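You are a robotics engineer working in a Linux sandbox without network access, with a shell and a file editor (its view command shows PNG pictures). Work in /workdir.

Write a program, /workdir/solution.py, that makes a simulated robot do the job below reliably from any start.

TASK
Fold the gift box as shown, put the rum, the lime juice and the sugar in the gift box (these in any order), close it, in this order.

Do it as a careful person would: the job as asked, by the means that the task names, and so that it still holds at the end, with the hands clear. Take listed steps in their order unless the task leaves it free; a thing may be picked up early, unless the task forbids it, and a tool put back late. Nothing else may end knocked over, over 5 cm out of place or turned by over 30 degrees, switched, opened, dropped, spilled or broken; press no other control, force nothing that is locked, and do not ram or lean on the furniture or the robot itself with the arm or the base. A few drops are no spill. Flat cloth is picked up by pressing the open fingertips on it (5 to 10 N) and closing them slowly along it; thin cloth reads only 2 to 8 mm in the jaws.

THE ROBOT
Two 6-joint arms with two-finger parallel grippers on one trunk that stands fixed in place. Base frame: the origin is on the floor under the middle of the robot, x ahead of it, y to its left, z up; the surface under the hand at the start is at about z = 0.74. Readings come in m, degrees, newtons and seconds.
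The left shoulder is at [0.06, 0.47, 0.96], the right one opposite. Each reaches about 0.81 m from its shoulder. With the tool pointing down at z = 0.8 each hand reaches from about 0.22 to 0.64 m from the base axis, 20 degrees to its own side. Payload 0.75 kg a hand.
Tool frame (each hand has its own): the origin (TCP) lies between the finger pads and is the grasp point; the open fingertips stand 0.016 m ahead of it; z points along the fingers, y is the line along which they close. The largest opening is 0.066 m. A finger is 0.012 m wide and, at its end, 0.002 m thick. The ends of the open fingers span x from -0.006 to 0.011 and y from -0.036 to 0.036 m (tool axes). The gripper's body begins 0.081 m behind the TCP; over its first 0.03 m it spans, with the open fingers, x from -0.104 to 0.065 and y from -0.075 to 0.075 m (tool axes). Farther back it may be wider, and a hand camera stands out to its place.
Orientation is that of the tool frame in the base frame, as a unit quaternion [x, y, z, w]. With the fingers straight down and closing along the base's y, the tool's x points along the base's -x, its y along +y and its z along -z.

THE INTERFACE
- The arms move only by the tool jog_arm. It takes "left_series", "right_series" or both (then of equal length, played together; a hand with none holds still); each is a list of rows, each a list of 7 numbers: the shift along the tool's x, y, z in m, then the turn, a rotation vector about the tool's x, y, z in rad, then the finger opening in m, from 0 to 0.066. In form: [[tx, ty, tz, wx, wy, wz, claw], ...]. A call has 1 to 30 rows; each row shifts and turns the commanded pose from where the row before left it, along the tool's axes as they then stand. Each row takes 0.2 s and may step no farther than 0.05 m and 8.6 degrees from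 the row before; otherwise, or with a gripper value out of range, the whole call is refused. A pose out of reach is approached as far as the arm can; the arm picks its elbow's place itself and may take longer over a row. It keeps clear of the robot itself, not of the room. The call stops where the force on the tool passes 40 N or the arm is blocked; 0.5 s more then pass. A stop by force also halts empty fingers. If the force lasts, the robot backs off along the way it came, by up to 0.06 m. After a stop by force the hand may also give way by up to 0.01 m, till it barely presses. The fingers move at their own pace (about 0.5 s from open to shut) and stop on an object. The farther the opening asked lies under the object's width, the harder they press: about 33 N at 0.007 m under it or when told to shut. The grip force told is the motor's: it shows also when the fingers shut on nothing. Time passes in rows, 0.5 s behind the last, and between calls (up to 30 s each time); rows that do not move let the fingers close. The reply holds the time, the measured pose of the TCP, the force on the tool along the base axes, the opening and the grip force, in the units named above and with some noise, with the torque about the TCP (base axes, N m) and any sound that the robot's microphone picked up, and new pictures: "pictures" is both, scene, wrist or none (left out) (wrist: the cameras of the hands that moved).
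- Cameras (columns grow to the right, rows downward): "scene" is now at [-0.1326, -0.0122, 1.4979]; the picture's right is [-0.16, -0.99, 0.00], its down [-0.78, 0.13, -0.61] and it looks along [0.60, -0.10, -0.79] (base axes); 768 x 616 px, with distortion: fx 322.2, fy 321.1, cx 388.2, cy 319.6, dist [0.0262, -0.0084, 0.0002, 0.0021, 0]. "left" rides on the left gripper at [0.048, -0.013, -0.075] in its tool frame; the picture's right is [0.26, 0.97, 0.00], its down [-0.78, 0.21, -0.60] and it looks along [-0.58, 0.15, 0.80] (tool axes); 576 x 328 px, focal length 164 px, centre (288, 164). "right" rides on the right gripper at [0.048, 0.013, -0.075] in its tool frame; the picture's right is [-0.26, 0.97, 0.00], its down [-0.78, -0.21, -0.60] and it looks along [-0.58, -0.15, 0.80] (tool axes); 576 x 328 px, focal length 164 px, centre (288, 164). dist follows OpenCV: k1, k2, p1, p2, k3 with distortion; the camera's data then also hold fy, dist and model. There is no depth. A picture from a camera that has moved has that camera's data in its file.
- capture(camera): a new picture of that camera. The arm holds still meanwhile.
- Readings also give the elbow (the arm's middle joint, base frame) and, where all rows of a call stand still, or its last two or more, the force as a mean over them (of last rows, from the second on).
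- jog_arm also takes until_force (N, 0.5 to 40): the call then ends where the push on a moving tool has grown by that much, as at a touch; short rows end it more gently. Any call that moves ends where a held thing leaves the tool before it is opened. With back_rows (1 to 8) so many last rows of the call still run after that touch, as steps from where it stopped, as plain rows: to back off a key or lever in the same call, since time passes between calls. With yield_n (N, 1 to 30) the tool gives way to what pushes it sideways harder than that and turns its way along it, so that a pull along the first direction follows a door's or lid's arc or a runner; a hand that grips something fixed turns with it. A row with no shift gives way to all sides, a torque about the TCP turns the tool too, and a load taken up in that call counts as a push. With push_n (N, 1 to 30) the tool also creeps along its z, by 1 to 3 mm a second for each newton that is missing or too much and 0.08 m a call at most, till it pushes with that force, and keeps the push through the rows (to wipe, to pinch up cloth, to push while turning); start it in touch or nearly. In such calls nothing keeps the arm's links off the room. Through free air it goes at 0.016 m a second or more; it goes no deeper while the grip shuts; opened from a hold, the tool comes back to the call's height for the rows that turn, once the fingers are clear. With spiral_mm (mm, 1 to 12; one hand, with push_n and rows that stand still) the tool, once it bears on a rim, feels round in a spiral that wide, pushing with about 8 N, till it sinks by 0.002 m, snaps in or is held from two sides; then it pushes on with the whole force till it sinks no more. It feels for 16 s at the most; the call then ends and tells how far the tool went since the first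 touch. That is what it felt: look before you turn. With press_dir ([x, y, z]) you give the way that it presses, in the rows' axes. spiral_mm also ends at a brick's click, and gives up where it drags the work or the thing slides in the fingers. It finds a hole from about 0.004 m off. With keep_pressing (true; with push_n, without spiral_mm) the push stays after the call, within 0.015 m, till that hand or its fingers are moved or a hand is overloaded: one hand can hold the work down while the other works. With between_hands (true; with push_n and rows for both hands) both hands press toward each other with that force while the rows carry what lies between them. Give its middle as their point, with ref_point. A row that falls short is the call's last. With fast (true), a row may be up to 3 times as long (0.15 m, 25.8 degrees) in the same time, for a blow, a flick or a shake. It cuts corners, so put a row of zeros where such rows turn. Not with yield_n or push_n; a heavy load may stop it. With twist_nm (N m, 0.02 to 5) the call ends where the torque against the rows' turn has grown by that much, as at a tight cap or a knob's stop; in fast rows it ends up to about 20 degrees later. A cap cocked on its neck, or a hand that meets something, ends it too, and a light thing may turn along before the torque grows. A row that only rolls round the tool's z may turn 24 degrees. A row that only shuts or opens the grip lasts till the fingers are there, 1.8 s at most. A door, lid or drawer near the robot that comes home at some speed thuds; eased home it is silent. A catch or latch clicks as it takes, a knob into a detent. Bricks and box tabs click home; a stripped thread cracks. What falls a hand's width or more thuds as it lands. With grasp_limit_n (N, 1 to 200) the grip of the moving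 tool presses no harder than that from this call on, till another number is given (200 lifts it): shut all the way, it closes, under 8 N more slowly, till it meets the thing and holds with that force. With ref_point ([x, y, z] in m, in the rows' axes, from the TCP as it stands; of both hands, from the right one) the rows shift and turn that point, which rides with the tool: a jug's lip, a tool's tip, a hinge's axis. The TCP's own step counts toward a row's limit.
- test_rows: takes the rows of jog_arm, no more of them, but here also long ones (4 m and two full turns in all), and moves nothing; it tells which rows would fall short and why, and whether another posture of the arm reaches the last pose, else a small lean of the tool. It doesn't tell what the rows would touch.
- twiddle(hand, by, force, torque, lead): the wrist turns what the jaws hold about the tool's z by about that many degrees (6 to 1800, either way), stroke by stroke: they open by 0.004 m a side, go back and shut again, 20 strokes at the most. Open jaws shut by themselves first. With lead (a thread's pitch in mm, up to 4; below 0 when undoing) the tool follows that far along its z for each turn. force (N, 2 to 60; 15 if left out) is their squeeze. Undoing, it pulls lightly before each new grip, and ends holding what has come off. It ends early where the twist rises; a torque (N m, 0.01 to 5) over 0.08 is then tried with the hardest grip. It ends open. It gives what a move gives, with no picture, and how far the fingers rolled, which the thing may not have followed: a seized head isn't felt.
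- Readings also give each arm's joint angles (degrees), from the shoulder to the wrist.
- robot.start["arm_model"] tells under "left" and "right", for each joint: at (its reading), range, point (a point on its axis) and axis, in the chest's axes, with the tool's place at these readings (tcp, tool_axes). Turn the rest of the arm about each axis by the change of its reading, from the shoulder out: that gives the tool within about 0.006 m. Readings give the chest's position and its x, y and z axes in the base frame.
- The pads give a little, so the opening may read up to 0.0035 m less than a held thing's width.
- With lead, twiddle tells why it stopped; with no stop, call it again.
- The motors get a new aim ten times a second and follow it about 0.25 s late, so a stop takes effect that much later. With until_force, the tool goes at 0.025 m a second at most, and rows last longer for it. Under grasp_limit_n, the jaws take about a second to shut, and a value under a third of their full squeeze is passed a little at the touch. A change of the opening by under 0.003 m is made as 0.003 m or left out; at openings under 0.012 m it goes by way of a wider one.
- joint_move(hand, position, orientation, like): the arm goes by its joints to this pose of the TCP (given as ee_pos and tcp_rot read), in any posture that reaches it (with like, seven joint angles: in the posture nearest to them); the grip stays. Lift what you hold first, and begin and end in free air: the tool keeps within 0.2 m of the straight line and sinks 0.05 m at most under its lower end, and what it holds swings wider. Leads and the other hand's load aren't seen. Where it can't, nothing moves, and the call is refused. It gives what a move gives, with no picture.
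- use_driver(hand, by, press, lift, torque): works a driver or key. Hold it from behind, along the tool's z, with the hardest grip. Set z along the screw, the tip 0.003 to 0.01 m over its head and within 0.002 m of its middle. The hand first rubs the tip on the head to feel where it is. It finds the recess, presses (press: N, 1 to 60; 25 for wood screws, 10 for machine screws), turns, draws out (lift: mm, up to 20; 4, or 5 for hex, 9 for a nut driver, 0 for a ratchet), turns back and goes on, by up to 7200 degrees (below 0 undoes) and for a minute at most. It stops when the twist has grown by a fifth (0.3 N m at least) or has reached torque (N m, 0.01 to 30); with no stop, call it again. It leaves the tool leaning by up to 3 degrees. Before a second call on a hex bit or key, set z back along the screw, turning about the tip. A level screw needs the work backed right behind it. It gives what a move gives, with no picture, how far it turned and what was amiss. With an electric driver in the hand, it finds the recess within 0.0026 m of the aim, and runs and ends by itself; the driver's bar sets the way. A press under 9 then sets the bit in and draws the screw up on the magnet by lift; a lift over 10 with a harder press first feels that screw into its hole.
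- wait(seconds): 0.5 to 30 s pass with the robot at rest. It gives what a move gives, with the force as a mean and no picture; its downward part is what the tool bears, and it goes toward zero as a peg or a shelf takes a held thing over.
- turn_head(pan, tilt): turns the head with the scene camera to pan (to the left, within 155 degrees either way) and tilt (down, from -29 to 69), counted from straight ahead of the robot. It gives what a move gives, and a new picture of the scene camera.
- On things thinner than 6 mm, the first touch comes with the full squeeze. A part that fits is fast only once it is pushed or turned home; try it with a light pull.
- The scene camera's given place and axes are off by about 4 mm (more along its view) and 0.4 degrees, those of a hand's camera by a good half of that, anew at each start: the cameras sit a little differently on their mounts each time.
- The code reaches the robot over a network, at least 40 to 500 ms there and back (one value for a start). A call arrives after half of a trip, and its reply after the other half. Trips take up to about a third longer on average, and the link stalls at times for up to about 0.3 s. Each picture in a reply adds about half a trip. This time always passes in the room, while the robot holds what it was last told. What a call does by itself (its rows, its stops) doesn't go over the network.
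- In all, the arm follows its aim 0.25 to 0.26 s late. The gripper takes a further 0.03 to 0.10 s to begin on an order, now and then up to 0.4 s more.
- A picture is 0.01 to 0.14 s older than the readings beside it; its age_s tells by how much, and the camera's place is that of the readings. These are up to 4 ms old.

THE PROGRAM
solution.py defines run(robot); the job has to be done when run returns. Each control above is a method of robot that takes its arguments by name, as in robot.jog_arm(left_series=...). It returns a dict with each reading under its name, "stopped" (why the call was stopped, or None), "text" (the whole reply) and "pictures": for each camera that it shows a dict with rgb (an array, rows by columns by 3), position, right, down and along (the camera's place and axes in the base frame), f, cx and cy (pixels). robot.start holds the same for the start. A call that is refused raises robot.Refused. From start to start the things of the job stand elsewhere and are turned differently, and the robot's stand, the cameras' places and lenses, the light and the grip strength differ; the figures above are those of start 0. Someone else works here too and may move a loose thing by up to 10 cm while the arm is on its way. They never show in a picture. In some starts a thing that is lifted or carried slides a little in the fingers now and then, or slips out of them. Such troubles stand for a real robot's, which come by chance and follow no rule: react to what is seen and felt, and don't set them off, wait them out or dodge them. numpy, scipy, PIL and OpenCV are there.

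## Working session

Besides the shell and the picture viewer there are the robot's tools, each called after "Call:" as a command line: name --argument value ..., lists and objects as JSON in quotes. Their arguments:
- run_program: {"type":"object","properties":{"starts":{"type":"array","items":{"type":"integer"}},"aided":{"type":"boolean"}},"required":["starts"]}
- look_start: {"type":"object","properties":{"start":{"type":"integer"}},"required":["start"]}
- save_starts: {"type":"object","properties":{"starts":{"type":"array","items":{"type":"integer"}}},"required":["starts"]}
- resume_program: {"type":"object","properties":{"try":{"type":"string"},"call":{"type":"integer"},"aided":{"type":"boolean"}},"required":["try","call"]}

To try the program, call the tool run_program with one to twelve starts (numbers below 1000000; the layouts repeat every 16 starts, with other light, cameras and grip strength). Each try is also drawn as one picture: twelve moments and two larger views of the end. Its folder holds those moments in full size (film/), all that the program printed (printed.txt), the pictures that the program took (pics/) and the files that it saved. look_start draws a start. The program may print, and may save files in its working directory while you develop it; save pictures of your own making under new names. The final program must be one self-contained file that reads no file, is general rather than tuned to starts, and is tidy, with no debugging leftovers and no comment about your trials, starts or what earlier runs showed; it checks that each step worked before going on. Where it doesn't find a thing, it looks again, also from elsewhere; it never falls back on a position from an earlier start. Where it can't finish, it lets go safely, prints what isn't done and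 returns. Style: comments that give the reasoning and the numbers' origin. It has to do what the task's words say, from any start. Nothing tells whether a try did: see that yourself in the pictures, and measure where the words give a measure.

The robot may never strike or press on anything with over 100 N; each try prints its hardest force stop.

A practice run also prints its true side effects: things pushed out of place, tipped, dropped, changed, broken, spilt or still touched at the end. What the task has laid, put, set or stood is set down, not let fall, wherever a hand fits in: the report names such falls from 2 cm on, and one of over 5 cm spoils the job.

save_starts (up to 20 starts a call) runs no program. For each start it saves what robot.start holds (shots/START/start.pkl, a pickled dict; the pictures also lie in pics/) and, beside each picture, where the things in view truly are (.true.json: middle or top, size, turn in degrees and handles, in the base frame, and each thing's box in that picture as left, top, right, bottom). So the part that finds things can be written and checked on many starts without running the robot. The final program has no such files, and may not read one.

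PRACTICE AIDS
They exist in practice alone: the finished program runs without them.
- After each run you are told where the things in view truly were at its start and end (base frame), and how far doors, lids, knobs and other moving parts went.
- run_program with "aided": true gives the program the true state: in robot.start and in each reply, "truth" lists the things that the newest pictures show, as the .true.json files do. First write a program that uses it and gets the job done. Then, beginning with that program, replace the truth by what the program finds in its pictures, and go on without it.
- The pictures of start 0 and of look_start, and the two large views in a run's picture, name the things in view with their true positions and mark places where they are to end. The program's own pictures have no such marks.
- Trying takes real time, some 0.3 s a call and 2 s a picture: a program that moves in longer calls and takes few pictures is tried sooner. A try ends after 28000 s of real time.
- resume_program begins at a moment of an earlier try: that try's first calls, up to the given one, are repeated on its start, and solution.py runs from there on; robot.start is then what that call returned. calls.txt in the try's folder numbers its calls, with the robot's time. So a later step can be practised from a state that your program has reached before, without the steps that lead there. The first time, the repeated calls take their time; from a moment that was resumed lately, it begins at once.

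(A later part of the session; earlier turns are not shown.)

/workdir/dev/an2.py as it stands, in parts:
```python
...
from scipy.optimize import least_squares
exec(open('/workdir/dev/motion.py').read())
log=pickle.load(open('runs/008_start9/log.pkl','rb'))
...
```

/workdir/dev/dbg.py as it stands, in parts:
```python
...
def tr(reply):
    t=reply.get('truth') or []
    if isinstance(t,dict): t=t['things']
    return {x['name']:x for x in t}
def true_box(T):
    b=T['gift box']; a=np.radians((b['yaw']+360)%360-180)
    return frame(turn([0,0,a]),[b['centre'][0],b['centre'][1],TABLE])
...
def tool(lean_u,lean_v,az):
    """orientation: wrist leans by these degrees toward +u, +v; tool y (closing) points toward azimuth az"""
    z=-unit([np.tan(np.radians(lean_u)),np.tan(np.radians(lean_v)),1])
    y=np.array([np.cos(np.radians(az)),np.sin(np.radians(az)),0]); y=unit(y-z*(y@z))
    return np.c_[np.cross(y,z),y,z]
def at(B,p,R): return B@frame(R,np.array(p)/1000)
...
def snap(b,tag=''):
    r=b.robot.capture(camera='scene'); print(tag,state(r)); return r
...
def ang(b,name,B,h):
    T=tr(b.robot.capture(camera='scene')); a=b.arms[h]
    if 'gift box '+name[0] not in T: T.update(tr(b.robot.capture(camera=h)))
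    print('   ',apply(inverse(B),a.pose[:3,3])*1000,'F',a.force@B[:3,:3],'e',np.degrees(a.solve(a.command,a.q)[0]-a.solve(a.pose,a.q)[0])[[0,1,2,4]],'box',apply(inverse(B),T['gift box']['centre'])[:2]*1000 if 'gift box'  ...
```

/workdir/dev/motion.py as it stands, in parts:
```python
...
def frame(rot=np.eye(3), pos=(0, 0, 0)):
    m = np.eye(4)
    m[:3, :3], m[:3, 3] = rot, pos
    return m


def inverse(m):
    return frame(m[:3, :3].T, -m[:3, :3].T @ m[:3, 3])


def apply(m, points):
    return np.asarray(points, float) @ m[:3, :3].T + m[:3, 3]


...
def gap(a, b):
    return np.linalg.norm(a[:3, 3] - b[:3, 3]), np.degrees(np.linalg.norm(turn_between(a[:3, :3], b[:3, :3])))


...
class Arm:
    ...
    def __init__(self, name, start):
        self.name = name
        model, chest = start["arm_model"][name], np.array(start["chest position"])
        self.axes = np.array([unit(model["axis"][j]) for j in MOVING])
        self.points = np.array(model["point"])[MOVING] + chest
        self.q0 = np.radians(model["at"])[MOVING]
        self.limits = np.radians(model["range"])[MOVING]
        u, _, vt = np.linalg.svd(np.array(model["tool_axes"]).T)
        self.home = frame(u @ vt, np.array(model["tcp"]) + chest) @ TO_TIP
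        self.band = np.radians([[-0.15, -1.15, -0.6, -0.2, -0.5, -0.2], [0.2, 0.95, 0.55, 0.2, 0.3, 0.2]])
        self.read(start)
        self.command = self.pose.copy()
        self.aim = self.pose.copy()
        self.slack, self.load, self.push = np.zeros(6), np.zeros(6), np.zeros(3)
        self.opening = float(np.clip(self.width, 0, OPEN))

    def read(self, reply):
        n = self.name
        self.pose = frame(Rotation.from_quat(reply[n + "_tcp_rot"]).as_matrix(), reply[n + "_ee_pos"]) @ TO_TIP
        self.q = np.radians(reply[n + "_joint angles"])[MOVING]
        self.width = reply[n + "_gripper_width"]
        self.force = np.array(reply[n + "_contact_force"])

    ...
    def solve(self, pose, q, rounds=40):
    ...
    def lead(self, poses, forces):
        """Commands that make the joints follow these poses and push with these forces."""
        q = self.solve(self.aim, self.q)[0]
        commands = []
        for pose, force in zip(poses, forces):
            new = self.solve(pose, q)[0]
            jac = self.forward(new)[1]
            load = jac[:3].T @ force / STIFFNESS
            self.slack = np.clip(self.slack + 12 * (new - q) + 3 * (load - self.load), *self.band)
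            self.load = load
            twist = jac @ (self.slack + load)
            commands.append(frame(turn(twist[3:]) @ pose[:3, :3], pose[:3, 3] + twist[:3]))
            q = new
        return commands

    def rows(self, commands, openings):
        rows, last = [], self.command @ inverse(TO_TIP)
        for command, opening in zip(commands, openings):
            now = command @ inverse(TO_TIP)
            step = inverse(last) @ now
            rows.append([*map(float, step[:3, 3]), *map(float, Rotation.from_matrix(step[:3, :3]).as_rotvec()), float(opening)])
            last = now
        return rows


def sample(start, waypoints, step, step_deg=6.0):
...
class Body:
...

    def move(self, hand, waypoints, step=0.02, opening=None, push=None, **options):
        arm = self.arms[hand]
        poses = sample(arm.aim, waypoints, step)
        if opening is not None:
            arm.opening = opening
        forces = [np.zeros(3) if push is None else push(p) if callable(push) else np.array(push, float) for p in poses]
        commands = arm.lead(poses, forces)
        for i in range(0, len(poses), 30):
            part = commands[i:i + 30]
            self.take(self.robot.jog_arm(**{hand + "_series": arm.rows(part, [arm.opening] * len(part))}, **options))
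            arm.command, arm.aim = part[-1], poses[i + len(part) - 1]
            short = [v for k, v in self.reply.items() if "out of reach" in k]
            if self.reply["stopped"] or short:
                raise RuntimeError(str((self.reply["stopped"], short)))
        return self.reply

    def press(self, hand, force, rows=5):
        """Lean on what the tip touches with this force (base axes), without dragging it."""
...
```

```bash
cd /workdir; python3 - <<'E'
s=open('dev/motion.py').read()
s=s.replace("""        self.band = np.radians([[-0.15, -1.15, -0.6, -0.2, -0.5, -0.2], [0.2, 0.95, 0.55, 0.2, 0.3, 0.2]])
""","""        self.friction = np.radians([[0, -0.4, 0, 0, -0.2, 0], [0.2, 1.15, 0.58, 0.25, 0.35, 0.25]]).T.copy()
        self.doubt = np.tile(np.diag(np.radians([0.5, 0.15]) ** 2), (6, 1, 1))
        self.travel = np.zeros(6)
""")
s=s.replace("""            self.slack = np.clip(self.slack + 12 * (new - q) + 3 * (load - self.load), *self.band)
""","""            self.slack = np.clip(self.slack + 12 * (new - q) + 3 * (load - self.load), -self.friction[:, 1], self.friction[:, 1])
            self.travel = np.where((new - q) * self.travel >= 0, self.travel, 0) + new - q
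""")
s=s.replace("twist = jac @ (self.slack + load)","twist = jac @ (self.friction[:, 0] + self.slack + load)")
s=s.replace('''    def rows(self''','''    def learn(self, moved):
        """After a move through free air, what each joint lags is its friction plus its unbalanced weight."""
        lag = self.solve(self.command, self.q)[0] - self.solve(self.pose, self.q)[0]
        for j in range(6):
            self.doubt[j] += np.diag(np.radians([0.3, 0.03]) ** 2) * min(1.0, moved / 0.15)
            if abs(self.travel[j]) < np.radians(1.0) or (j in (3, 5) and abs(self.q[4]) < 0.25):
                continue
            seen = np.array([1.0, np.sign(self.travel[j])])
            gain = self.doubt[j] @ seen / (seen @ self.doubt[j] @ seen + np.radians(0.13) ** 2)
            self.friction[j] += gain * (lag[j] - seen @ self.friction[j])
            self.doubt[j] -= np.outer(gain, seen @ self.doubt[j])
        self.friction[:, 1] = np.maximum(self.friction[:, 1], np.radians(0.05))

    def rows(self''')
s=s.replace("def move(self, hand, waypoints, step=0.02, opening=None, push=None, **options):","def move(self, hand, waypoints, step=0.02, opening=None, push=None, free=False, **options):")
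s=s.replace("        poses = sample(arm.aim, waypoints, step)\n","        poses = sample(arm.aim, waypoints, step)\n        moved = gap(arm.aim, poses[-1])[0]\n")
s=s.replace('''                raise RuntimeError(str((self.reply["stopped"], short)))
''','''                raise RuntimeError(str((self.reply["stopped"], short)))
        if free:
            arm.learn(moved)
''')
open('dev/motion.py','w').write(s)
E
cat > dev/exp.py <<'E'

def pad(R,w,side): return frame(pos=[0,-side*w/2,0])
def lift(b,h,B,hinge,out,width,R,w,name,verbose=True,upto=90):
    """hinge: point on the hinge (mm, box axes); out: unit vector from hinge to the free edge"""
    A=b.arms[h]; out=np.array(out,float); hinge=np.array(hinge,float); up=np.array([0,0,1.])
    side=np.sign(R[:,1]@out); P=pad(R,w,side)
    low=5.5*abs(R[2,0])
    def pose(p): return at(B,p,R)@P
    def where(): return apply(inverse(B),(A.pose@inverse(P))[:3,3])*1000
    e=hinge+out*(width+10)
    b.move(h,[pose(e+70*up)],opening=w,free=True); b.move(h,[pose(e+(14+low)*up)],0.015,free=True)
    b.move(h,[pose(e+(low-4)*up)],0.004); p=where(); print('touch',p,'low',round(low,1))
    W=B[:3,:3]
    b.press(h,W@(-3*up)); 
    b.move(h,[pose(p-out*17)],0.002,push=W@(-3*up-2*out)); p=where(); print('edge',p)
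    b.press(h,W@(-6*out-up)); p=where()
    c=p-out*width
    def arc(t,r): return c+r*(out*np.cos(np.radians(t))+up*np.sin(np.radians(t)))
    def along(t): return -(out*np.cos(np.radians(t))+up*np.sin(np.radians(t)))
    def push(pose_):
        d=apply(inverse(B),(pose_@inverse(P))[:3,3])*1000-c; t=np.degrees(np.arctan2(d@up,d@out))
        return W@(along(t)*np.interp(t,[0,35,65],[6,5,0]))
    rad=lambda t: np.interp(t,[0,40,80],[width,width,width-13])
    for t0,t1 in ((0,15),(15,30),(30,50),(50,70),(70,upto)):
        b.move(h,[pose(arc(t,rad(t))) for t in np.linspace(t0,t1,6)[1:]],0.003,push=push)
        if verbose: print(t1,end=''); ang(b,[name],B,h)
    return pose,arc
E
cat dev/motion.py dev/dbg.py dev/exp.py > solution.py; cat >> solution.py <<'E'
def run(robot):
    b=Body(robot); B=true_box(tr(robot.start)); L=b.arms['left']
    RH=tool(-10,-30,170); 
    b.move('right',[at(B,[30,-70,120],RH)],opening=0,free=True); b.move('right',[at(B,[30,-70,20],RH)],free=True)
    b.move('right',[at(B,[30,-70,3],RH)],0.005)
    b.press('right',[0,0,-12]);  ang(b,['right side'],B,'right')
    pose,arc=lift(b,'left',B,[-91.5,40,0],[-1,0,0],53,tool(-10,15,0),0.05,'right side')
    for t in (90,30,100,40,120,50,140,60,155,60):
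        b.move('left',[pose(arc(t,38))],0.006); print(t,end=''); ang(b,['right side'],B,'left')
    b.move('left',[pose(arc(60,38)+[0,0,80])]); snap(b)
    robot.wait(seconds=30); snap(b)
    print(np.degrees(L.friction.T))
E
```

```text
(no output)
```

Call:
run_program --starts '[2]' --aided true

```text
start 2: the program ran to its end; ended at 97 s after 45 calls; force stops 0; side effects: kit box is still touched; picture: runs/014_start2/film.png
truly, at the start (base frame, m): gift box middle [0.467, 0.046, 0.741], turned -170.0 degrees; rum middle [0.461, 0.421, 0.751], turned 130.0 degrees; gift box inside top [0.467, 0.044, 0.743], turned -170.0 degrees; lime juice middle [0.501, -0.428, 0.75], turned -160.0 degrees; sugar middle [0.352, -0.358, 0.751], turned 93.0 degrees; gift box right front ear middle [0.329, 0.146, 0.741], turned to -0.0 degrees (shut 90.0, open 0.0); gift box right lid wing middle [0.403, -0.214, 0.741], turned to 0.0 degrees (shut 90.0, open 0.0); gift box right side middle [0.351, 0.025, 0.741], turned to 0.0 degrees (shut 90.0, open 0.0); gift box right back ear middle [0.372, -0.096, 0.741], turned to 0.0 degrees (shut 90.0, open 0.0); gift box lid middle [0.509, -0.192, 0.741], turned to 0.0 degrees (shut 90.0, open 0.0); gift box front wall middle [0.446, 0.167, 0.741], turned to -0.0 degrees (shut 90.0, open 0.0); gift box wall top middle [0.44, 0.196, 0.741], turned to -0.0 degrees (shut 90.0, open 0.0); gift box inner wall middle [0.435, 0.225, 0.741], turned to -0.0 degrees (shut 90.0, open 0.0); gift box lid flap middle [0.528, -0.304, 0.741], turned to 0.0 degrees (shut 90.0, open 0.0); gift box back wall middle [0.488, -0.076, 0.741], turned to -0.0 degrees (shut 90.0, open 0.0); gift box left lid wing middle [0.616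, -0.177, 0.741], turned to 0.0 degrees (shut 90.0, open 0.0)
truly, at the end (base frame, m): gift box middle [0.471, 0.046, 0.741], turned -172.0 degrees; rum middle [0.461, 0.421, 0.751], turned 130.0 degrees; gift box inside top [0.471, 0.044, 0.743], turned -172.0 degrees; lime juice middle [0.501, -0.428, 0.75], turned -160.0 degrees; sugar middle [0.352, -0.358, 0.751], turned 93.0 degrees; gift box back wall middle [0.488, -0.076, 0.741], turned to 0.1 degrees (shut 90.0, open 0.0); gift box left back ear middle [0.605, -0.059, 0.742], turned to 0.1 degrees (shut 90.0, open 0.0); gift box left side middle [0.588, 0.063, 0.742], turned to 0.1 degrees (shut 90.0, open 0.0); gift box right side middle [0.354, 0.029, 0.742], turned to 0.1 degrees (shut 90.0, open 0.0); gift box right back ear middle [0.371, -0.092, 0.742], turned to 0.1 degrees (shut 90.0, open 0.0); gift box lid middle [0.505, -0.193, 0.742], turned to -0.1 degrees (shut 90.0, open 0.0); gift box right front ear middle [0.336, 0.15, 0.742], turned to 0.0 degrees (shut 90.0, open 0.0); gift box front wall middle [0.453, 0.168, 0.742], turned to 0.5 degrees (shut 90.0, open 0.0); gift box left lid wing middle [0.612, -0.181, 0.742], turned to 0.0 degrees (shut 90.0, open 0.0); gift box wall top middle [0.449, 0.197, 0.742], turned to -0.0 degrees (shut 90.0, open 0.0); gift box left front ear middle [0.57, 0.184, 0.742], turned to -0.0 degrees (shut 90.0, open 0.0)
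truly, parts that move: gift box right front ear turns from 90 (shut) to 0 (open) degrees: -0 at the start, -0 to -0 on the way, 0 at the end; gift box right lid wing turns from 90 (shut) to 0 (open) degrees: 0 at the start, 0 to 0 on the way, -0 at the end; gift box right side turns from 90 (shut) to 0 (open) degrees: 0 at the start, 0 to 0.1 on the way, 0.1 at the end; gift box right back ear turns from 90 (shut) to 0 (open) degrees: 0 at the start, 0 to 0.1 on the way, 0.1 at the end; gift box lid turns from 90 (shut) to 0 (open) degrees: 0 at the start, -0.1 to 0 on the way, -0.1 at the end; gift box front wall turns from 90 (shut) to 0 (open) degrees: -0 at the start, -0 to 0.6 on the way, 0.5 at the end; gift box wall top turns from 90 (shut) to 0 (open) degrees: -0 at the start, -0 to -0 on the way, -0 at the end; gift box inner wall turns from 90 (shut) to 0 (open) degrees: -0 at the start, -0 to -0 on the way, -0 at the end
    [ 34.9 -69.2   7.7] F [-1.3  0.  21.9] e [0.  3.8 1.2 1.1] box [ 1.  -0.2] [0.0]
touch [-151.7   41.4    2.9] low 1.4
edge [-143.9   37.4    2.9]
15    [-96.4  36.4  25.2] F [ 0.3 -1.4 -6.5] e [-0.1 -1.6 -0.2 -0.1] box [ 3.9 -0.7] [0.0]
30    [-93.9  38.1  34.9] F [ 0.6 -0.9 -6.7] e [-0.1 -1.5 -0.5  0.4] box [ 3.9 -0.7] [0.0]
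50    [-84.7  37.4  45.4] F [-3.1  4.2 -3.7] e [-0.2 -0.9 -0.2 -0.1] box [ 3.9 -0.7] [0.0]
70    [-69.1  35.   52.4] F [-5.9  8.2  0.5] e [-0.2  0.7 -0.  -0.5] box [ 3.9 -0.7] [0.0]
90    [-53.9  34.8  51.4] F [-7.4  9.6  1.3] e [-0.2  0.5  0.1 -0.6] box [ 3.9 -0.7] [0.0]
90    [-52.4  33.   51.3] F [ 1.4 -2.7  3.7] e [-0.1  0.7  0.6 -0.7] box [ 3.9 -0.7] [0.0]
30    [-86.4  37.3  27.1] F [ 5.7 -7.1 -1.1] e [ 0.2 -0.7  0.6 -0.5] box [ 3.9 -0.7] [0.0]
100    [-48.4  35.4  48.9] F [-7.1  9.6  2.5] e [-0.3  0.9 -0.6  0.1] box [ 3.9 -0.7] [0.0]
40    [-83.8  37.   33. ] F [  7.  -10.5  -4.9] e [ 0.2 -1.7  0.5 -0.6] box [ 3.9 -0.7] [0.0]
120    [-35.1  34.9  43.5] F [-6.5 10.2  1.6] e [-0.3  0.6 -0.3  0. ] box [ 3.9 -0.7] [0.0]
50    [-78.7  36.5  37.5] F [  6.2 -11.5  -5.4] e [ 0.1 -1.8  0.6 -0.6] box [ 3.9 -0.7] [0.0]
140    [-25.9  35.4  35.5] F [-7.7 10.6  2.2] e [-0.2  0.8 -0.5  0. ] box [ 3.9 -0.7] [0.0]
60    [-73.1  36.   40.4] F [  7.2 -11.9  -5.1] e [ 0.1 -2.   0.6 -0.3] box [ 3.9 -0.7] [0.0]
155    [-20.2  35.6  26.3] F [-7.8 10.1  2.4] e [-0.2  0.6 -0.3 -0.1] box [ 3.9 -0.7] [0.0]
60    [-72.2  36.4  40.6] F [  6.3 -10.7  -4.8] e [ 0.2 -2.   0.7 -0.4] box [ 3.9 -0.7] [0.0]
 box [0.471, 0.046, 0.741] -172.0 t0 FW0
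 box [0.471, 0.046, 0.741] -172.0 t0 
[[-0.2 -0.3 -0.   0.1 -0.3 -0.3]
 [ 0.2  1.2  0.6  0.4  0.4  0.5]]
```

```bash
cd /workdir; ls dev runs; cat dev/motion.py
```

```text
dev:
an1.py
an2.py
base0.py
dbg.py
exp.py
geo.py
kin0.py
motion.py
pr.sh
sheet.py

runs:
002_start0
003_start9
004_start9
005_start9
006_start9
007_start9
008_start9
009_start9
010_start2
011_start2
012_start2
013_start2
014_start2
import numpy as np
import cv2
from scipy.spatial.transform import Rotation

HANDS = ("left", "right")
TABLE = 0.74
TIP = 0.016
OPEN = 0.066


def turn(vec):
    """Rotation matrix of a rotation vector."""
    return cv2.Rodrigues(np.asarray(vec, float))[0]


def turn_between(a, b):
    """Rotation vector (outer axes) that takes orientation a to orientation b."""
    return Rotation.from_matrix(b @ a.T).as_rotvec()


def unit(v):
    v = np.asarray(v, float)
    return v / np.linalg.norm(v)


def frame(rot=np.eye(3), pos=(0, 0, 0)):
    m = np.eye(4)
    m[:3, :3], m[:3, 3] = rot, pos
    return m


def inverse(m):
    return frame(m[:3, :3].T, -m[:3, :3].T @ m[:3, 3])


def apply(m, points):
    return np.asarray(points, float) @ m[:3, :3].T + m[:3, 3]


def blend(a, b, s):
    return frame(turn(s * turn_between(a[:3, :3], b[:3, :3])) @ a[:3, :3], a[:3, 3] + s * (b[:3, 3] - a[:3, 3]))


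def gap(a, b):
    return np.linalg.norm(a[:3, 3] - b[:3, 3]), np.degrees(np.linalg.norm(turn_between(a[:3, :3], b[:3, :3])))


TO_TIP = frame(pos=(0, 0, TIP))
MOVING = [0, 1, 3, 4, 5, 6]
STIFFNESS = np.array([155.0, 155, 155, 80, 80, 80])


class Arm:
    """Kinematics of one arm; all poses are those of the point between the fingertips."""

    def __init__(self, name, start):
        self.name = name
        model, chest = start["arm_model"][name], np.array(start["chest position"])
        self.axes = np.array([unit(model["axis"][j]) for j in MOVING])
        self.points = np.array(model["point"])[MOVING] + chest
        self.q0 = np.radians(model["at"])[MOVING]
        self.limits = np.radians(model["range"])[MOVING]
        u, _, vt = np.linalg.svd(np.array(model["tool_axes"]).T)
        self.home = frame(u @ vt, np.array(model["tcp"]) + chest) @ TO_TIP
        self.friction = np.radians([[0, -0.4, 0, 0, -0.2, 0], [0.2, 1.15, 0.58, 0.25, 0.35, 0.25]]).T.copy()
        self.doubt = np.tile(np.diag(np.radians([0.5, 0.15]) ** 2), (6, 1, 1))
        self.travel = np.zeros(6)
        self.read(start)
        self.command = self.pose.copy()
        self.aim = self.pose.copy()
        self.slack, self.load, self.push = np.zeros(6), np.zeros(6), np.zeros(3)
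        self.opening = float(np.clip(self.width, 0, OPEN))

    def read(self, reply):
        n = self.name
        self.pose = frame(Rotation.from_quat(reply[n + "_tcp_rot"]).as_matrix(), reply[n + "_ee_pos"]) @ TO_TIP
        self.q = np.radians(reply[n + "_joint angles"])[MOVING]
        self.width = reply[n + "_gripper_width"]
        self.force = np.array(reply[n + "_contact_force"])

    def forward(self, q):
        rot, pos, axes, points = np.eye(3), np.zeros(3), [], []
        for axis, point, angle in zip(self.axes, self.points, q - self.q0):
            axes.append(rot @ axis)
            points.append(rot @ point + pos)
            step = turn(axis * angle)
            pos = pos + rot @ (point - step @ point)
            rot = rot @ step
        pose, axes, points = frame(rot, pos) @ self.home, np.array(axes), np.array(points)
        return pose, np.vstack([np.cross(axes, pose[:3, 3] - points).T, axes.T]), points

    def solve(self, pose, q, rounds=40):
        for _ in range(rounds):
            now, jac, _ = self.forward(q)
            miss = np.r_[pose[:3, 3] - now[:3, 3], cv2.Rodrigues(pose[:3, :3] @ now[:3, :3].T)[0].ravel()]
            if np.abs(miss).max() < 2e-5:
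                break
            step = np.linalg.solve(jac.T @ jac + 1e-5 * np.eye(6), jac.T @ miss)
            q = np.clip(q + step * min(1, 0.3 / np.abs(step).max()), *self.limits.T)
        return q, np.abs(miss).max()

    def lead(self, poses, forces):
        """Commands that make the joints follow these poses and push with these forces."""
        q = self.solve(self.aim, self.q)[0]
        commands = []
        for pose, force in zip(poses, forces):
            new = self.solve(pose, q)[0]
            jac = self.forward(new)[1]
            load = jac[:3].T @ force / STIFFNESS
            self.slack = np.clip(self.slack + 12 * (new - q) + 3 * (load - self.load), -self.friction[:, 1], self.friction[:, 1])
            self.travel = np.where((new - q) * self.travel >= 0, self.travel, 0) + new - q
            self.load = load
            twist = jac @ (self.friction[:, 0] + self.slack + load)
            commands.append(frame(turn(twist[3:]) @ pose[:3, :3], pose[:3, 3] + twist[:3]))
            q = new
        return commands

    def learn(self, moved):
        """After a move through free air, what each joint lags is its friction plus its unbalanced weight."""
        lag = self.solve(self.command, self.q)[0] - self.solve(self.pose, self.q)[0]
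        for j in range(6):
            self.doubt[j] += np.diag(np.radians([0.3, 0.03]) ** 2) * min(1.0, moved / 0.15)
            if abs(self.travel[j]) < np.radians(1.0) or (j in (3, 5) and abs(self.q[4]) < 0.25):
                continue
            seen = np.array([1.0, np.sign(self.travel[j])])
            gain = self.doubt[j] @ seen / (seen @ self.doubt[j] @ seen + np.radians(0.13) ** 2)
            self.friction[j] += gain * (lag[j] - seen @ self.friction[j])
            self.doubt[j] -= np.outer(gain, seen @ self.doubt[j])
        self.friction[:, 1] = np.maximum(self.friction[:, 1], np.radians(0.05))

    def rows(self, commands, openings):
        rows, last = [], self.command @ inverse(TO_TIP)
        for command, opening in zip(commands, openings):
            now = command @ inverse(TO_TIP)
            step = inverse(last) @ now
            rows.append([*map(float, step[:3, 3]), *map(float, Rotation.from_matrix(step[:3, :3]).as_rotvec()), float(opening)])
            last = now
        return rows


def sample(start, waypoints, step, step_deg=6.0):
    poses = []
    for end in waypoints:
        dist, angle = gap(start, end)
        n = max(1, int(np.ceil(max(dist / step, angle / step_deg) - 1e-6)))
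        poses += [blend(start, end, (i + 1) / n) for i in range(n)]
        start = end
    return poses


class Body:
    def __init__(self, robot):
        self.robot = robot
        self.reply = robot.start
        self.arms = {h: Arm(h, robot.start) for h in HANDS}

    def take(self, reply):
        self.reply = reply
        for arm in self.arms.values():
            arm.read(reply)
        return reply

    def move(self, hand, waypoints, step=0.02, opening=None, push=None, free=False, **options):
        arm = self.arms[hand]
        poses = sample(arm.aim, waypoints, step)
        moved = gap(arm.aim, poses[-1])[0]
        if opening is not None:
            arm.opening = opening
        forces = [np.zeros(3) if push is None else push(p) if callable(push) else np.array(push, float) for p in poses]
        commands = arm.lead(poses, forces)
        for i in range(0, len(poses), 30):
            part = commands[i:i + 30]
            self.take(self.robot.jog_arm(**{hand + "_series": arm.rows(part, [arm.opening] * len(part))}, **options))
            arm.command, arm.aim = part[-1], poses[i + len(part) - 1]
            short = [v for k, v in self.reply.items() if "out of reach" in k]
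            if self.reply["stopped"] or short:
                raise RuntimeError(str((self.reply["stopped"], short)))
        if free:
            arm.learn(moved)
        return self.reply

    def press(self, hand, force, rows=5):
        """Lean on what the tip touches with this force (base axes), without dragging it."""
        arm = self.arms[hand]
        arm.aim = arm.pose.copy()
        goal = arm.lead([arm.aim], [np.array(force, float)])[0]
        part = [blend(arm.command, goal, (i + 1) / rows) for i in range(rows)]
        self.take(self.robot.jog_arm(**{hand + "_series": arm.rows(part, [arm.opening] * rows)}))
        arm.command = goal
        if self.reply["stopped"]:
            raise RuntimeError(self.reply["stopped"])
```

```bash
cd /workdir; cat dev/dbg.py; cat dev/exp.py; tail -40 solution.py; cat dev/geo.py; cat dev/sheet.py
```

```text
np.set_printoptions(precision=1,suppress=True,linewidth=200)
SHORT={'front wall':'FW','wall top':'WT','inner wall':'IW','left front ear':'LFE','right front ear':'RFE','left back ear':'LBE','right back ear':'RBE','lid flap':'FL','left side':'LS','right side':'RS','left lid wing':'LW','right lid wing':'RW','lid':'LID','back wall':'BW'}
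def tr(reply):
    t=reply.get('truth') or []
    if isinstance(t,dict): t=t['things']
    return {x['name']:x for x in t}
def true_box(T):
    b=T['gift box']; a=np.radians((b['yaw']+360)%360-180)
    return frame(turn([0,0,a]),[b['centre'][0],b['centre'][1],TABLE])
def state(reply):
    T=tr(reply); b=T.get('gift box',{})
    return 'box %s %s t%s '%(b.get('centre'),b.get('yaw'),b.get('tilt'))+' '.join('%s%d'%(s,T['gift box '+n]['now']) for n,s in SHORT.items() if 'gift box '+n in T and abs(T['gift box '+n]['now'])>0.5)
def tool(lean_u,lean_v,az):
    """orientation: wrist leans by these degrees toward +u, +v; tool y (closing) points toward azimuth az"""
    z=-unit([np.tan(np.radians(lean_u)),np.tan(np.radians(lean_v)),1])
    y=np.array([np.cos(np.radians(az)),np.sin(np.radians(az)),0]); y=unit(y-z*(y@z))
    return np.c_[np.cross(y,z),y,z]
def at(B,p,R): return B@frame(R,np.array(p)/1000)
def show(b,h,B,tag=''):
    a=b.arms[h]; print(tag,h[0],'aim',apply(inverse(B),a.aim[:3,3])*1000,'is',apply(inverse(B),a.pose[:3,3])*1000,'F',a.force@B[:3,:3],'q',np.degrees(a.q).round(0).astype(int))
def snap(b,tag=''):
    r=b.robot.capture(camera='scene'); print(tag,state(r)); return r
def raw(b,h,d,n=3,**kw):
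    a=b.arms[h]; goal=a.command.copy(); goal[:3,3]+=np.array(d)/1000
    cs=[blend(a.command,goal,(i+1)/n) for i in range(n)]
    b.take(b.robot.jog_arm(**{h+'_series':a.rows(cs,[a.opening]*n)},**kw)); a.command=goal; a.aim=a.aim.copy(); a.aim[:3,3]+=np.array(d)/1000
    if b.reply['stopped']: print(b.reply['stopped'])
def ang(b,name,B,h):
    T=tr(b.robot.capture(camera='scene')); a=b.arms[h]
    if 'gift box '+name[0] not in T: T.update(tr(b.robot.capture(camera=h)))
    print('   ',apply(inverse(B),a.pose[:3,3])*1000,'F',a.force@B[:3,:3],'e',np.degrees(a.solve(a.command,a.q)[0]-a.solve(a.pose,a.q)[0])[[0,1,2,4]],'box',apply(inverse(B),T['gift box']['centre'])[:2]*1000 if 'gift box' in T else None,[T.get('gift box '+n,{}).get('now') for n in name])

def pad(R,w,side): return frame(pos=[0,-side*w/2,0])
def lift(b,h,B,hinge,out,width,R,w,name,verbose=True,upto=90):
    """hinge: point on the hinge (mm, box axes); out: unit vector from hinge to the free edge"""
    A=b.arms[h]; out=np.array(out,float); hinge=np.array(hinge,float); up=np.array([0,0,1.])
    side=np.sign(R[:,1]@out); P=pad(R,w,side)
    low=5.5*abs(R[2,0])
    def pose(p): return at(B,p,R)@P
    def where(): return apply(inverse(B),(A.pose@inverse(P))[:3,3])*1000
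    e=hinge+out*(width+10)
    b.move(h,[pose(e+70*up)],opening=w,free=True); b.move(h,[pose(e+(14+low)*up)],0.015,free=True)
    b.move(h,[pose(e+(low-4)*up)],0.004); p=where(); print('touch',p,'low',round(low,1))
    W=B[:3,:3]
    b.press(h,W@(-3*up)); 
    b.move(h,[pose(p-out*17)],0.002,push=W@(-3*up-2*out)); p=where(); print('edge',p)
    b.press(h,W@(-6*out-up)); p=where()
    c=p-out*width
    def arc(t,r): return c+r*(out*np.cos(np.radians(t))+up*np.sin(np.radians(t)))
    def along(t): return -(out*np.cos(np.radians(t))+up*np.sin(np.radians(t)))
    def push(pose_):
        d=apply(inverse(B),(pose_@inverse(P))[:3,3])*1000-c; t=np.degrees(np.arctan2(d@up,d@out))
        return W@(along(t)*np.interp(t,[0,35,65],[6,5,0]))
    rad=lambda t: np.interp(t,[0,40,80],[width,width,width-13])
    for t0,t1 in ((0,15),(15,30),(30,50),(50,70),(70,upto)):
        b.move(h,[pose(arc(t,rad(t))) for t in np.linspace(t0,t1,6)[1:]],0.003,push=push)
        if verbose: print(t1,end=''); ang(b,[name],B,h)
    return pose,arc
    print('   ',apply(inverse(B),a.pose[:3,3])*1000,'F',a.force@B[:3,:3],'e',np.degrees(a.solve(a.command,a.q)[0]-a.solve(a.pose,a.q)[0])[[0,1,2,4]],'box',apply(inverse(B),T['gift box']['centre'])[:2]*1000 if 'gift box' in T else None,[T.get('gift box '+n,{}).get('now') for n in name])

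def pad(R,w,side): return frame(pos=[0,-side*w/2,0])
def lift(b,h,B,hinge,out,width,R,w,name,verbose=True,upto=90):
    """hinge: point on the hinge (mm, box axes); out: unit vector from hinge to the free edge"""
    A=b.arms[h]; out=np.array(out,float); hinge=np.array(hinge,float); up=np.array([0,0,1.])
    side=np.sign(R[:,1]@out); P=pad(R,w,side)
    low=5.5*abs(R[2,0])
    def pose(p): return at(B,p,R)@P
    def where(): return apply(inverse(B),(A.pose@inverse(P))[:3,3])*1000
    e=hinge+out*(width+10)
    b.move(h,[pose(e+70*up)],opening=w,free=True); b.move(h,[pose(e+(14+low)*up)],0.015,free=True)
    b.move(h,[pose(e+(low-4)*up)],0.004); p=where(); print('touch',p,'low',round(low,1))
    W=B[:3,:3]
    b.press(h,W@(-3*up)); 
    b.move(h,[pose(p-out*17)],0.002,push=W@(-3*up-2*out)); p=where(); print('edge',p)
    b.press(h,W@(-6*out-up)); p=where()
    c=p-out*width
    def arc(t,r): return c+r*(out*np.cos(np.radians(t))+up*np.sin(np.radians(t)))
    def along(t): return -(out*np.cos(np.radians(t))+up*np.sin(np.radians(t)))
    def push(pose_):
        d=apply(inverse(B),(pose_@inverse(P))[:3,3])*1000-c; t=np.degrees(np.arctan2(d@up,d@out))
        return W@(along(t)*np.interp(t,[0,35,65],[6,5,0]))
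    rad=lambda t: np.interp(t,[0,40,80],[width,width,width-13])
    for t0,t1 in ((0,15),(15,30),(30,50),(50,70),(70,upto)):
        b.move(h,[pose(arc(t,rad(t))) for t in np.linspace(t0,t1,6)[1:]],0.003,push=push)
        if verbose: print(t1,end=''); ang(b,[name],B,h)
    return pose,arc
def run(robot):
    b=Body(robot); B=true_box(tr(robot.start)); L=b.arms['left']
    RH=tool(-10,-30,170); 
    b.move('right',[at(B,[30,-70,120],RH)],opening=0,free=True); b.move('right',[at(B,[30,-70,20],RH)],free=True)
    b.move('right',[at(B,[30,-70,3],RH)],0.005)
    b.press('right',[0,0,-12]);  ang(b,['right side'],B,'right')
    pose,arc=lift(b,'left',B,[-91.5,40,0],[-1,0,0],53,tool(-10,15,0),0.05,'right side')
    for t in (90,30,100,40,120,50,140,60,155,60):
        b.move('left',[pose(arc(t,38))],0.006); print(t,end=''); ang(b,['right side'],B,'left')
    b.move('left',[pose(arc(60,38)+[0,0,80])]); snap(b)
    robot.wait(seconds=30); snap(b)
    print(np.degrees(L.friction.T))
import numpy as np, cv2, json, pickle
from scipy.spatial.transform import Rotation as Rot
def cam_R(p): 
    R=np.array([p['right'],p['down'],p['along']],float)
    u,s,vt=np.linalg.svd(R); return u@vt
def cam_K(p): return np.array([[p['f'],0,p['cx']],[0,p.get('fy',p['f']),p['cy']],[0,0,1.]])
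def project(p,X):
    X=np.asarray(X,float); c=(X-np.array(p['position']))@cam_R(p).T
    x,y=c[...,0]/c[...,2],c[...,1]/c[...,2]
    if 'dist' in p:
        k1,k2,p1,p2,k3=p['dist']; r2=x*x+y*y; f=1+r2*(k1+r2*(k2+r2*k3))
        x,y=x*f+2*p1*x*y+p2*(r2+2*x*x), y*f+p1*(r2+2*y*y)+2*p2*x*y
    return np.stack([p['f']*x+p['cx'],p.get('fy',p['f'])*y+p['cy']],-1)
def ray(p,uv):
    uv=np.asarray(uv,float).reshape(-1,1,2)
    n=cv2.undistortPoints(uv,cam_K(p),np.array(p.get('dist',np.zeros(5)),float)).reshape(-1,2)
    return np.c_[n,np.ones(len(n))]@cam_R(p)
def on_plane(p,uv,z):
    d=ray(p,uv); o=np.array(p['position']); return o+d*((z-o[2])/d[:,2:3])
def load(path):
    p=json.load(open(path.replace('.png','.json'))); p['rgb']=cv2.imread(path)[:,:,::-1].copy(); return p
def truth(i):
    T={}
    for c in ['left','right','scene']:
        for t in json.load(open(f'/workdir/shots/{i}/pics/000_{c}.true.json'))['things']: T[t['name']]=t
    return T
def box_pose(T):
    b=T['gift box']
    if 'gift box front wall' in T and 'gift box lid' in T:
        d=np.array(T['gift box front wall']['centre'][:2])-np.array(T['gift box lid']['centre'][:2]); a=np.arctan2(d[1],d[0])-np.pi/2
    else: a=np.radians((b['yaw']+360)%360-180)
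    return np.array([b['centre'][0],b['centre'][1],a])
def start(i): return pickle.load(open(f'/workdir/shots/{i}/start.pkl','rb'))
import sys,glob,re
from PIL import Image,ImageDraw
# usage: sheet.py run pattern cols [scale] [crop]   run: number or 'last'
runs=sorted(glob.glob('/workdir/runs/*'))
d=runs[-1] if sys.argv[1]=='last' else [r for r in runs if r.split('/')[-1].startswith(sys.argv[1])][0]
fs=[f for f in sorted(glob.glob(d+'/pics/*.png')+glob.glob(d+'/*.png')+glob.glob(d+'/*.jpg')) if re.search(sys.argv[2],f.split('/')[-1])]
cols=int(sys.argv[3]); sc=float(sys.argv[4]) if len(sys.argv)>4 else 1
ims=[]
for f in fs:
    im=Image.open(f).convert('RGB')
    if re.search(r'_(left|right).png',f): im=im.rotate(180)
    if len(sys.argv)>5: im=im.crop(tuple(map(int,sys.argv[5].split(','))))
    elif '_scene' in f: im=im.crop((180,200,600,440)).resize((576,328),Image.LANCZOS)
    im=im.resize((int(im.width*sc),int(im.height*sc)),Image.LANCZOS)
    ImageDraw.Draw(im).text((3,3),f.split('/')[-1][:-4],fill=(255,0,0),font_size=16); ims.append(im)
w=max(i.width for i in ims);h=max(i.height for i in ims)
W=Image.new('RGB',(w*cols,h*((len(ims)+cols-1)//cols)))
for k,im in enumerate(ims): W.paste(im,(w*(k%cols),h*(k//cols)))
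W.save('/tmp/a.png'); print(d,len(ims),W.size)
```

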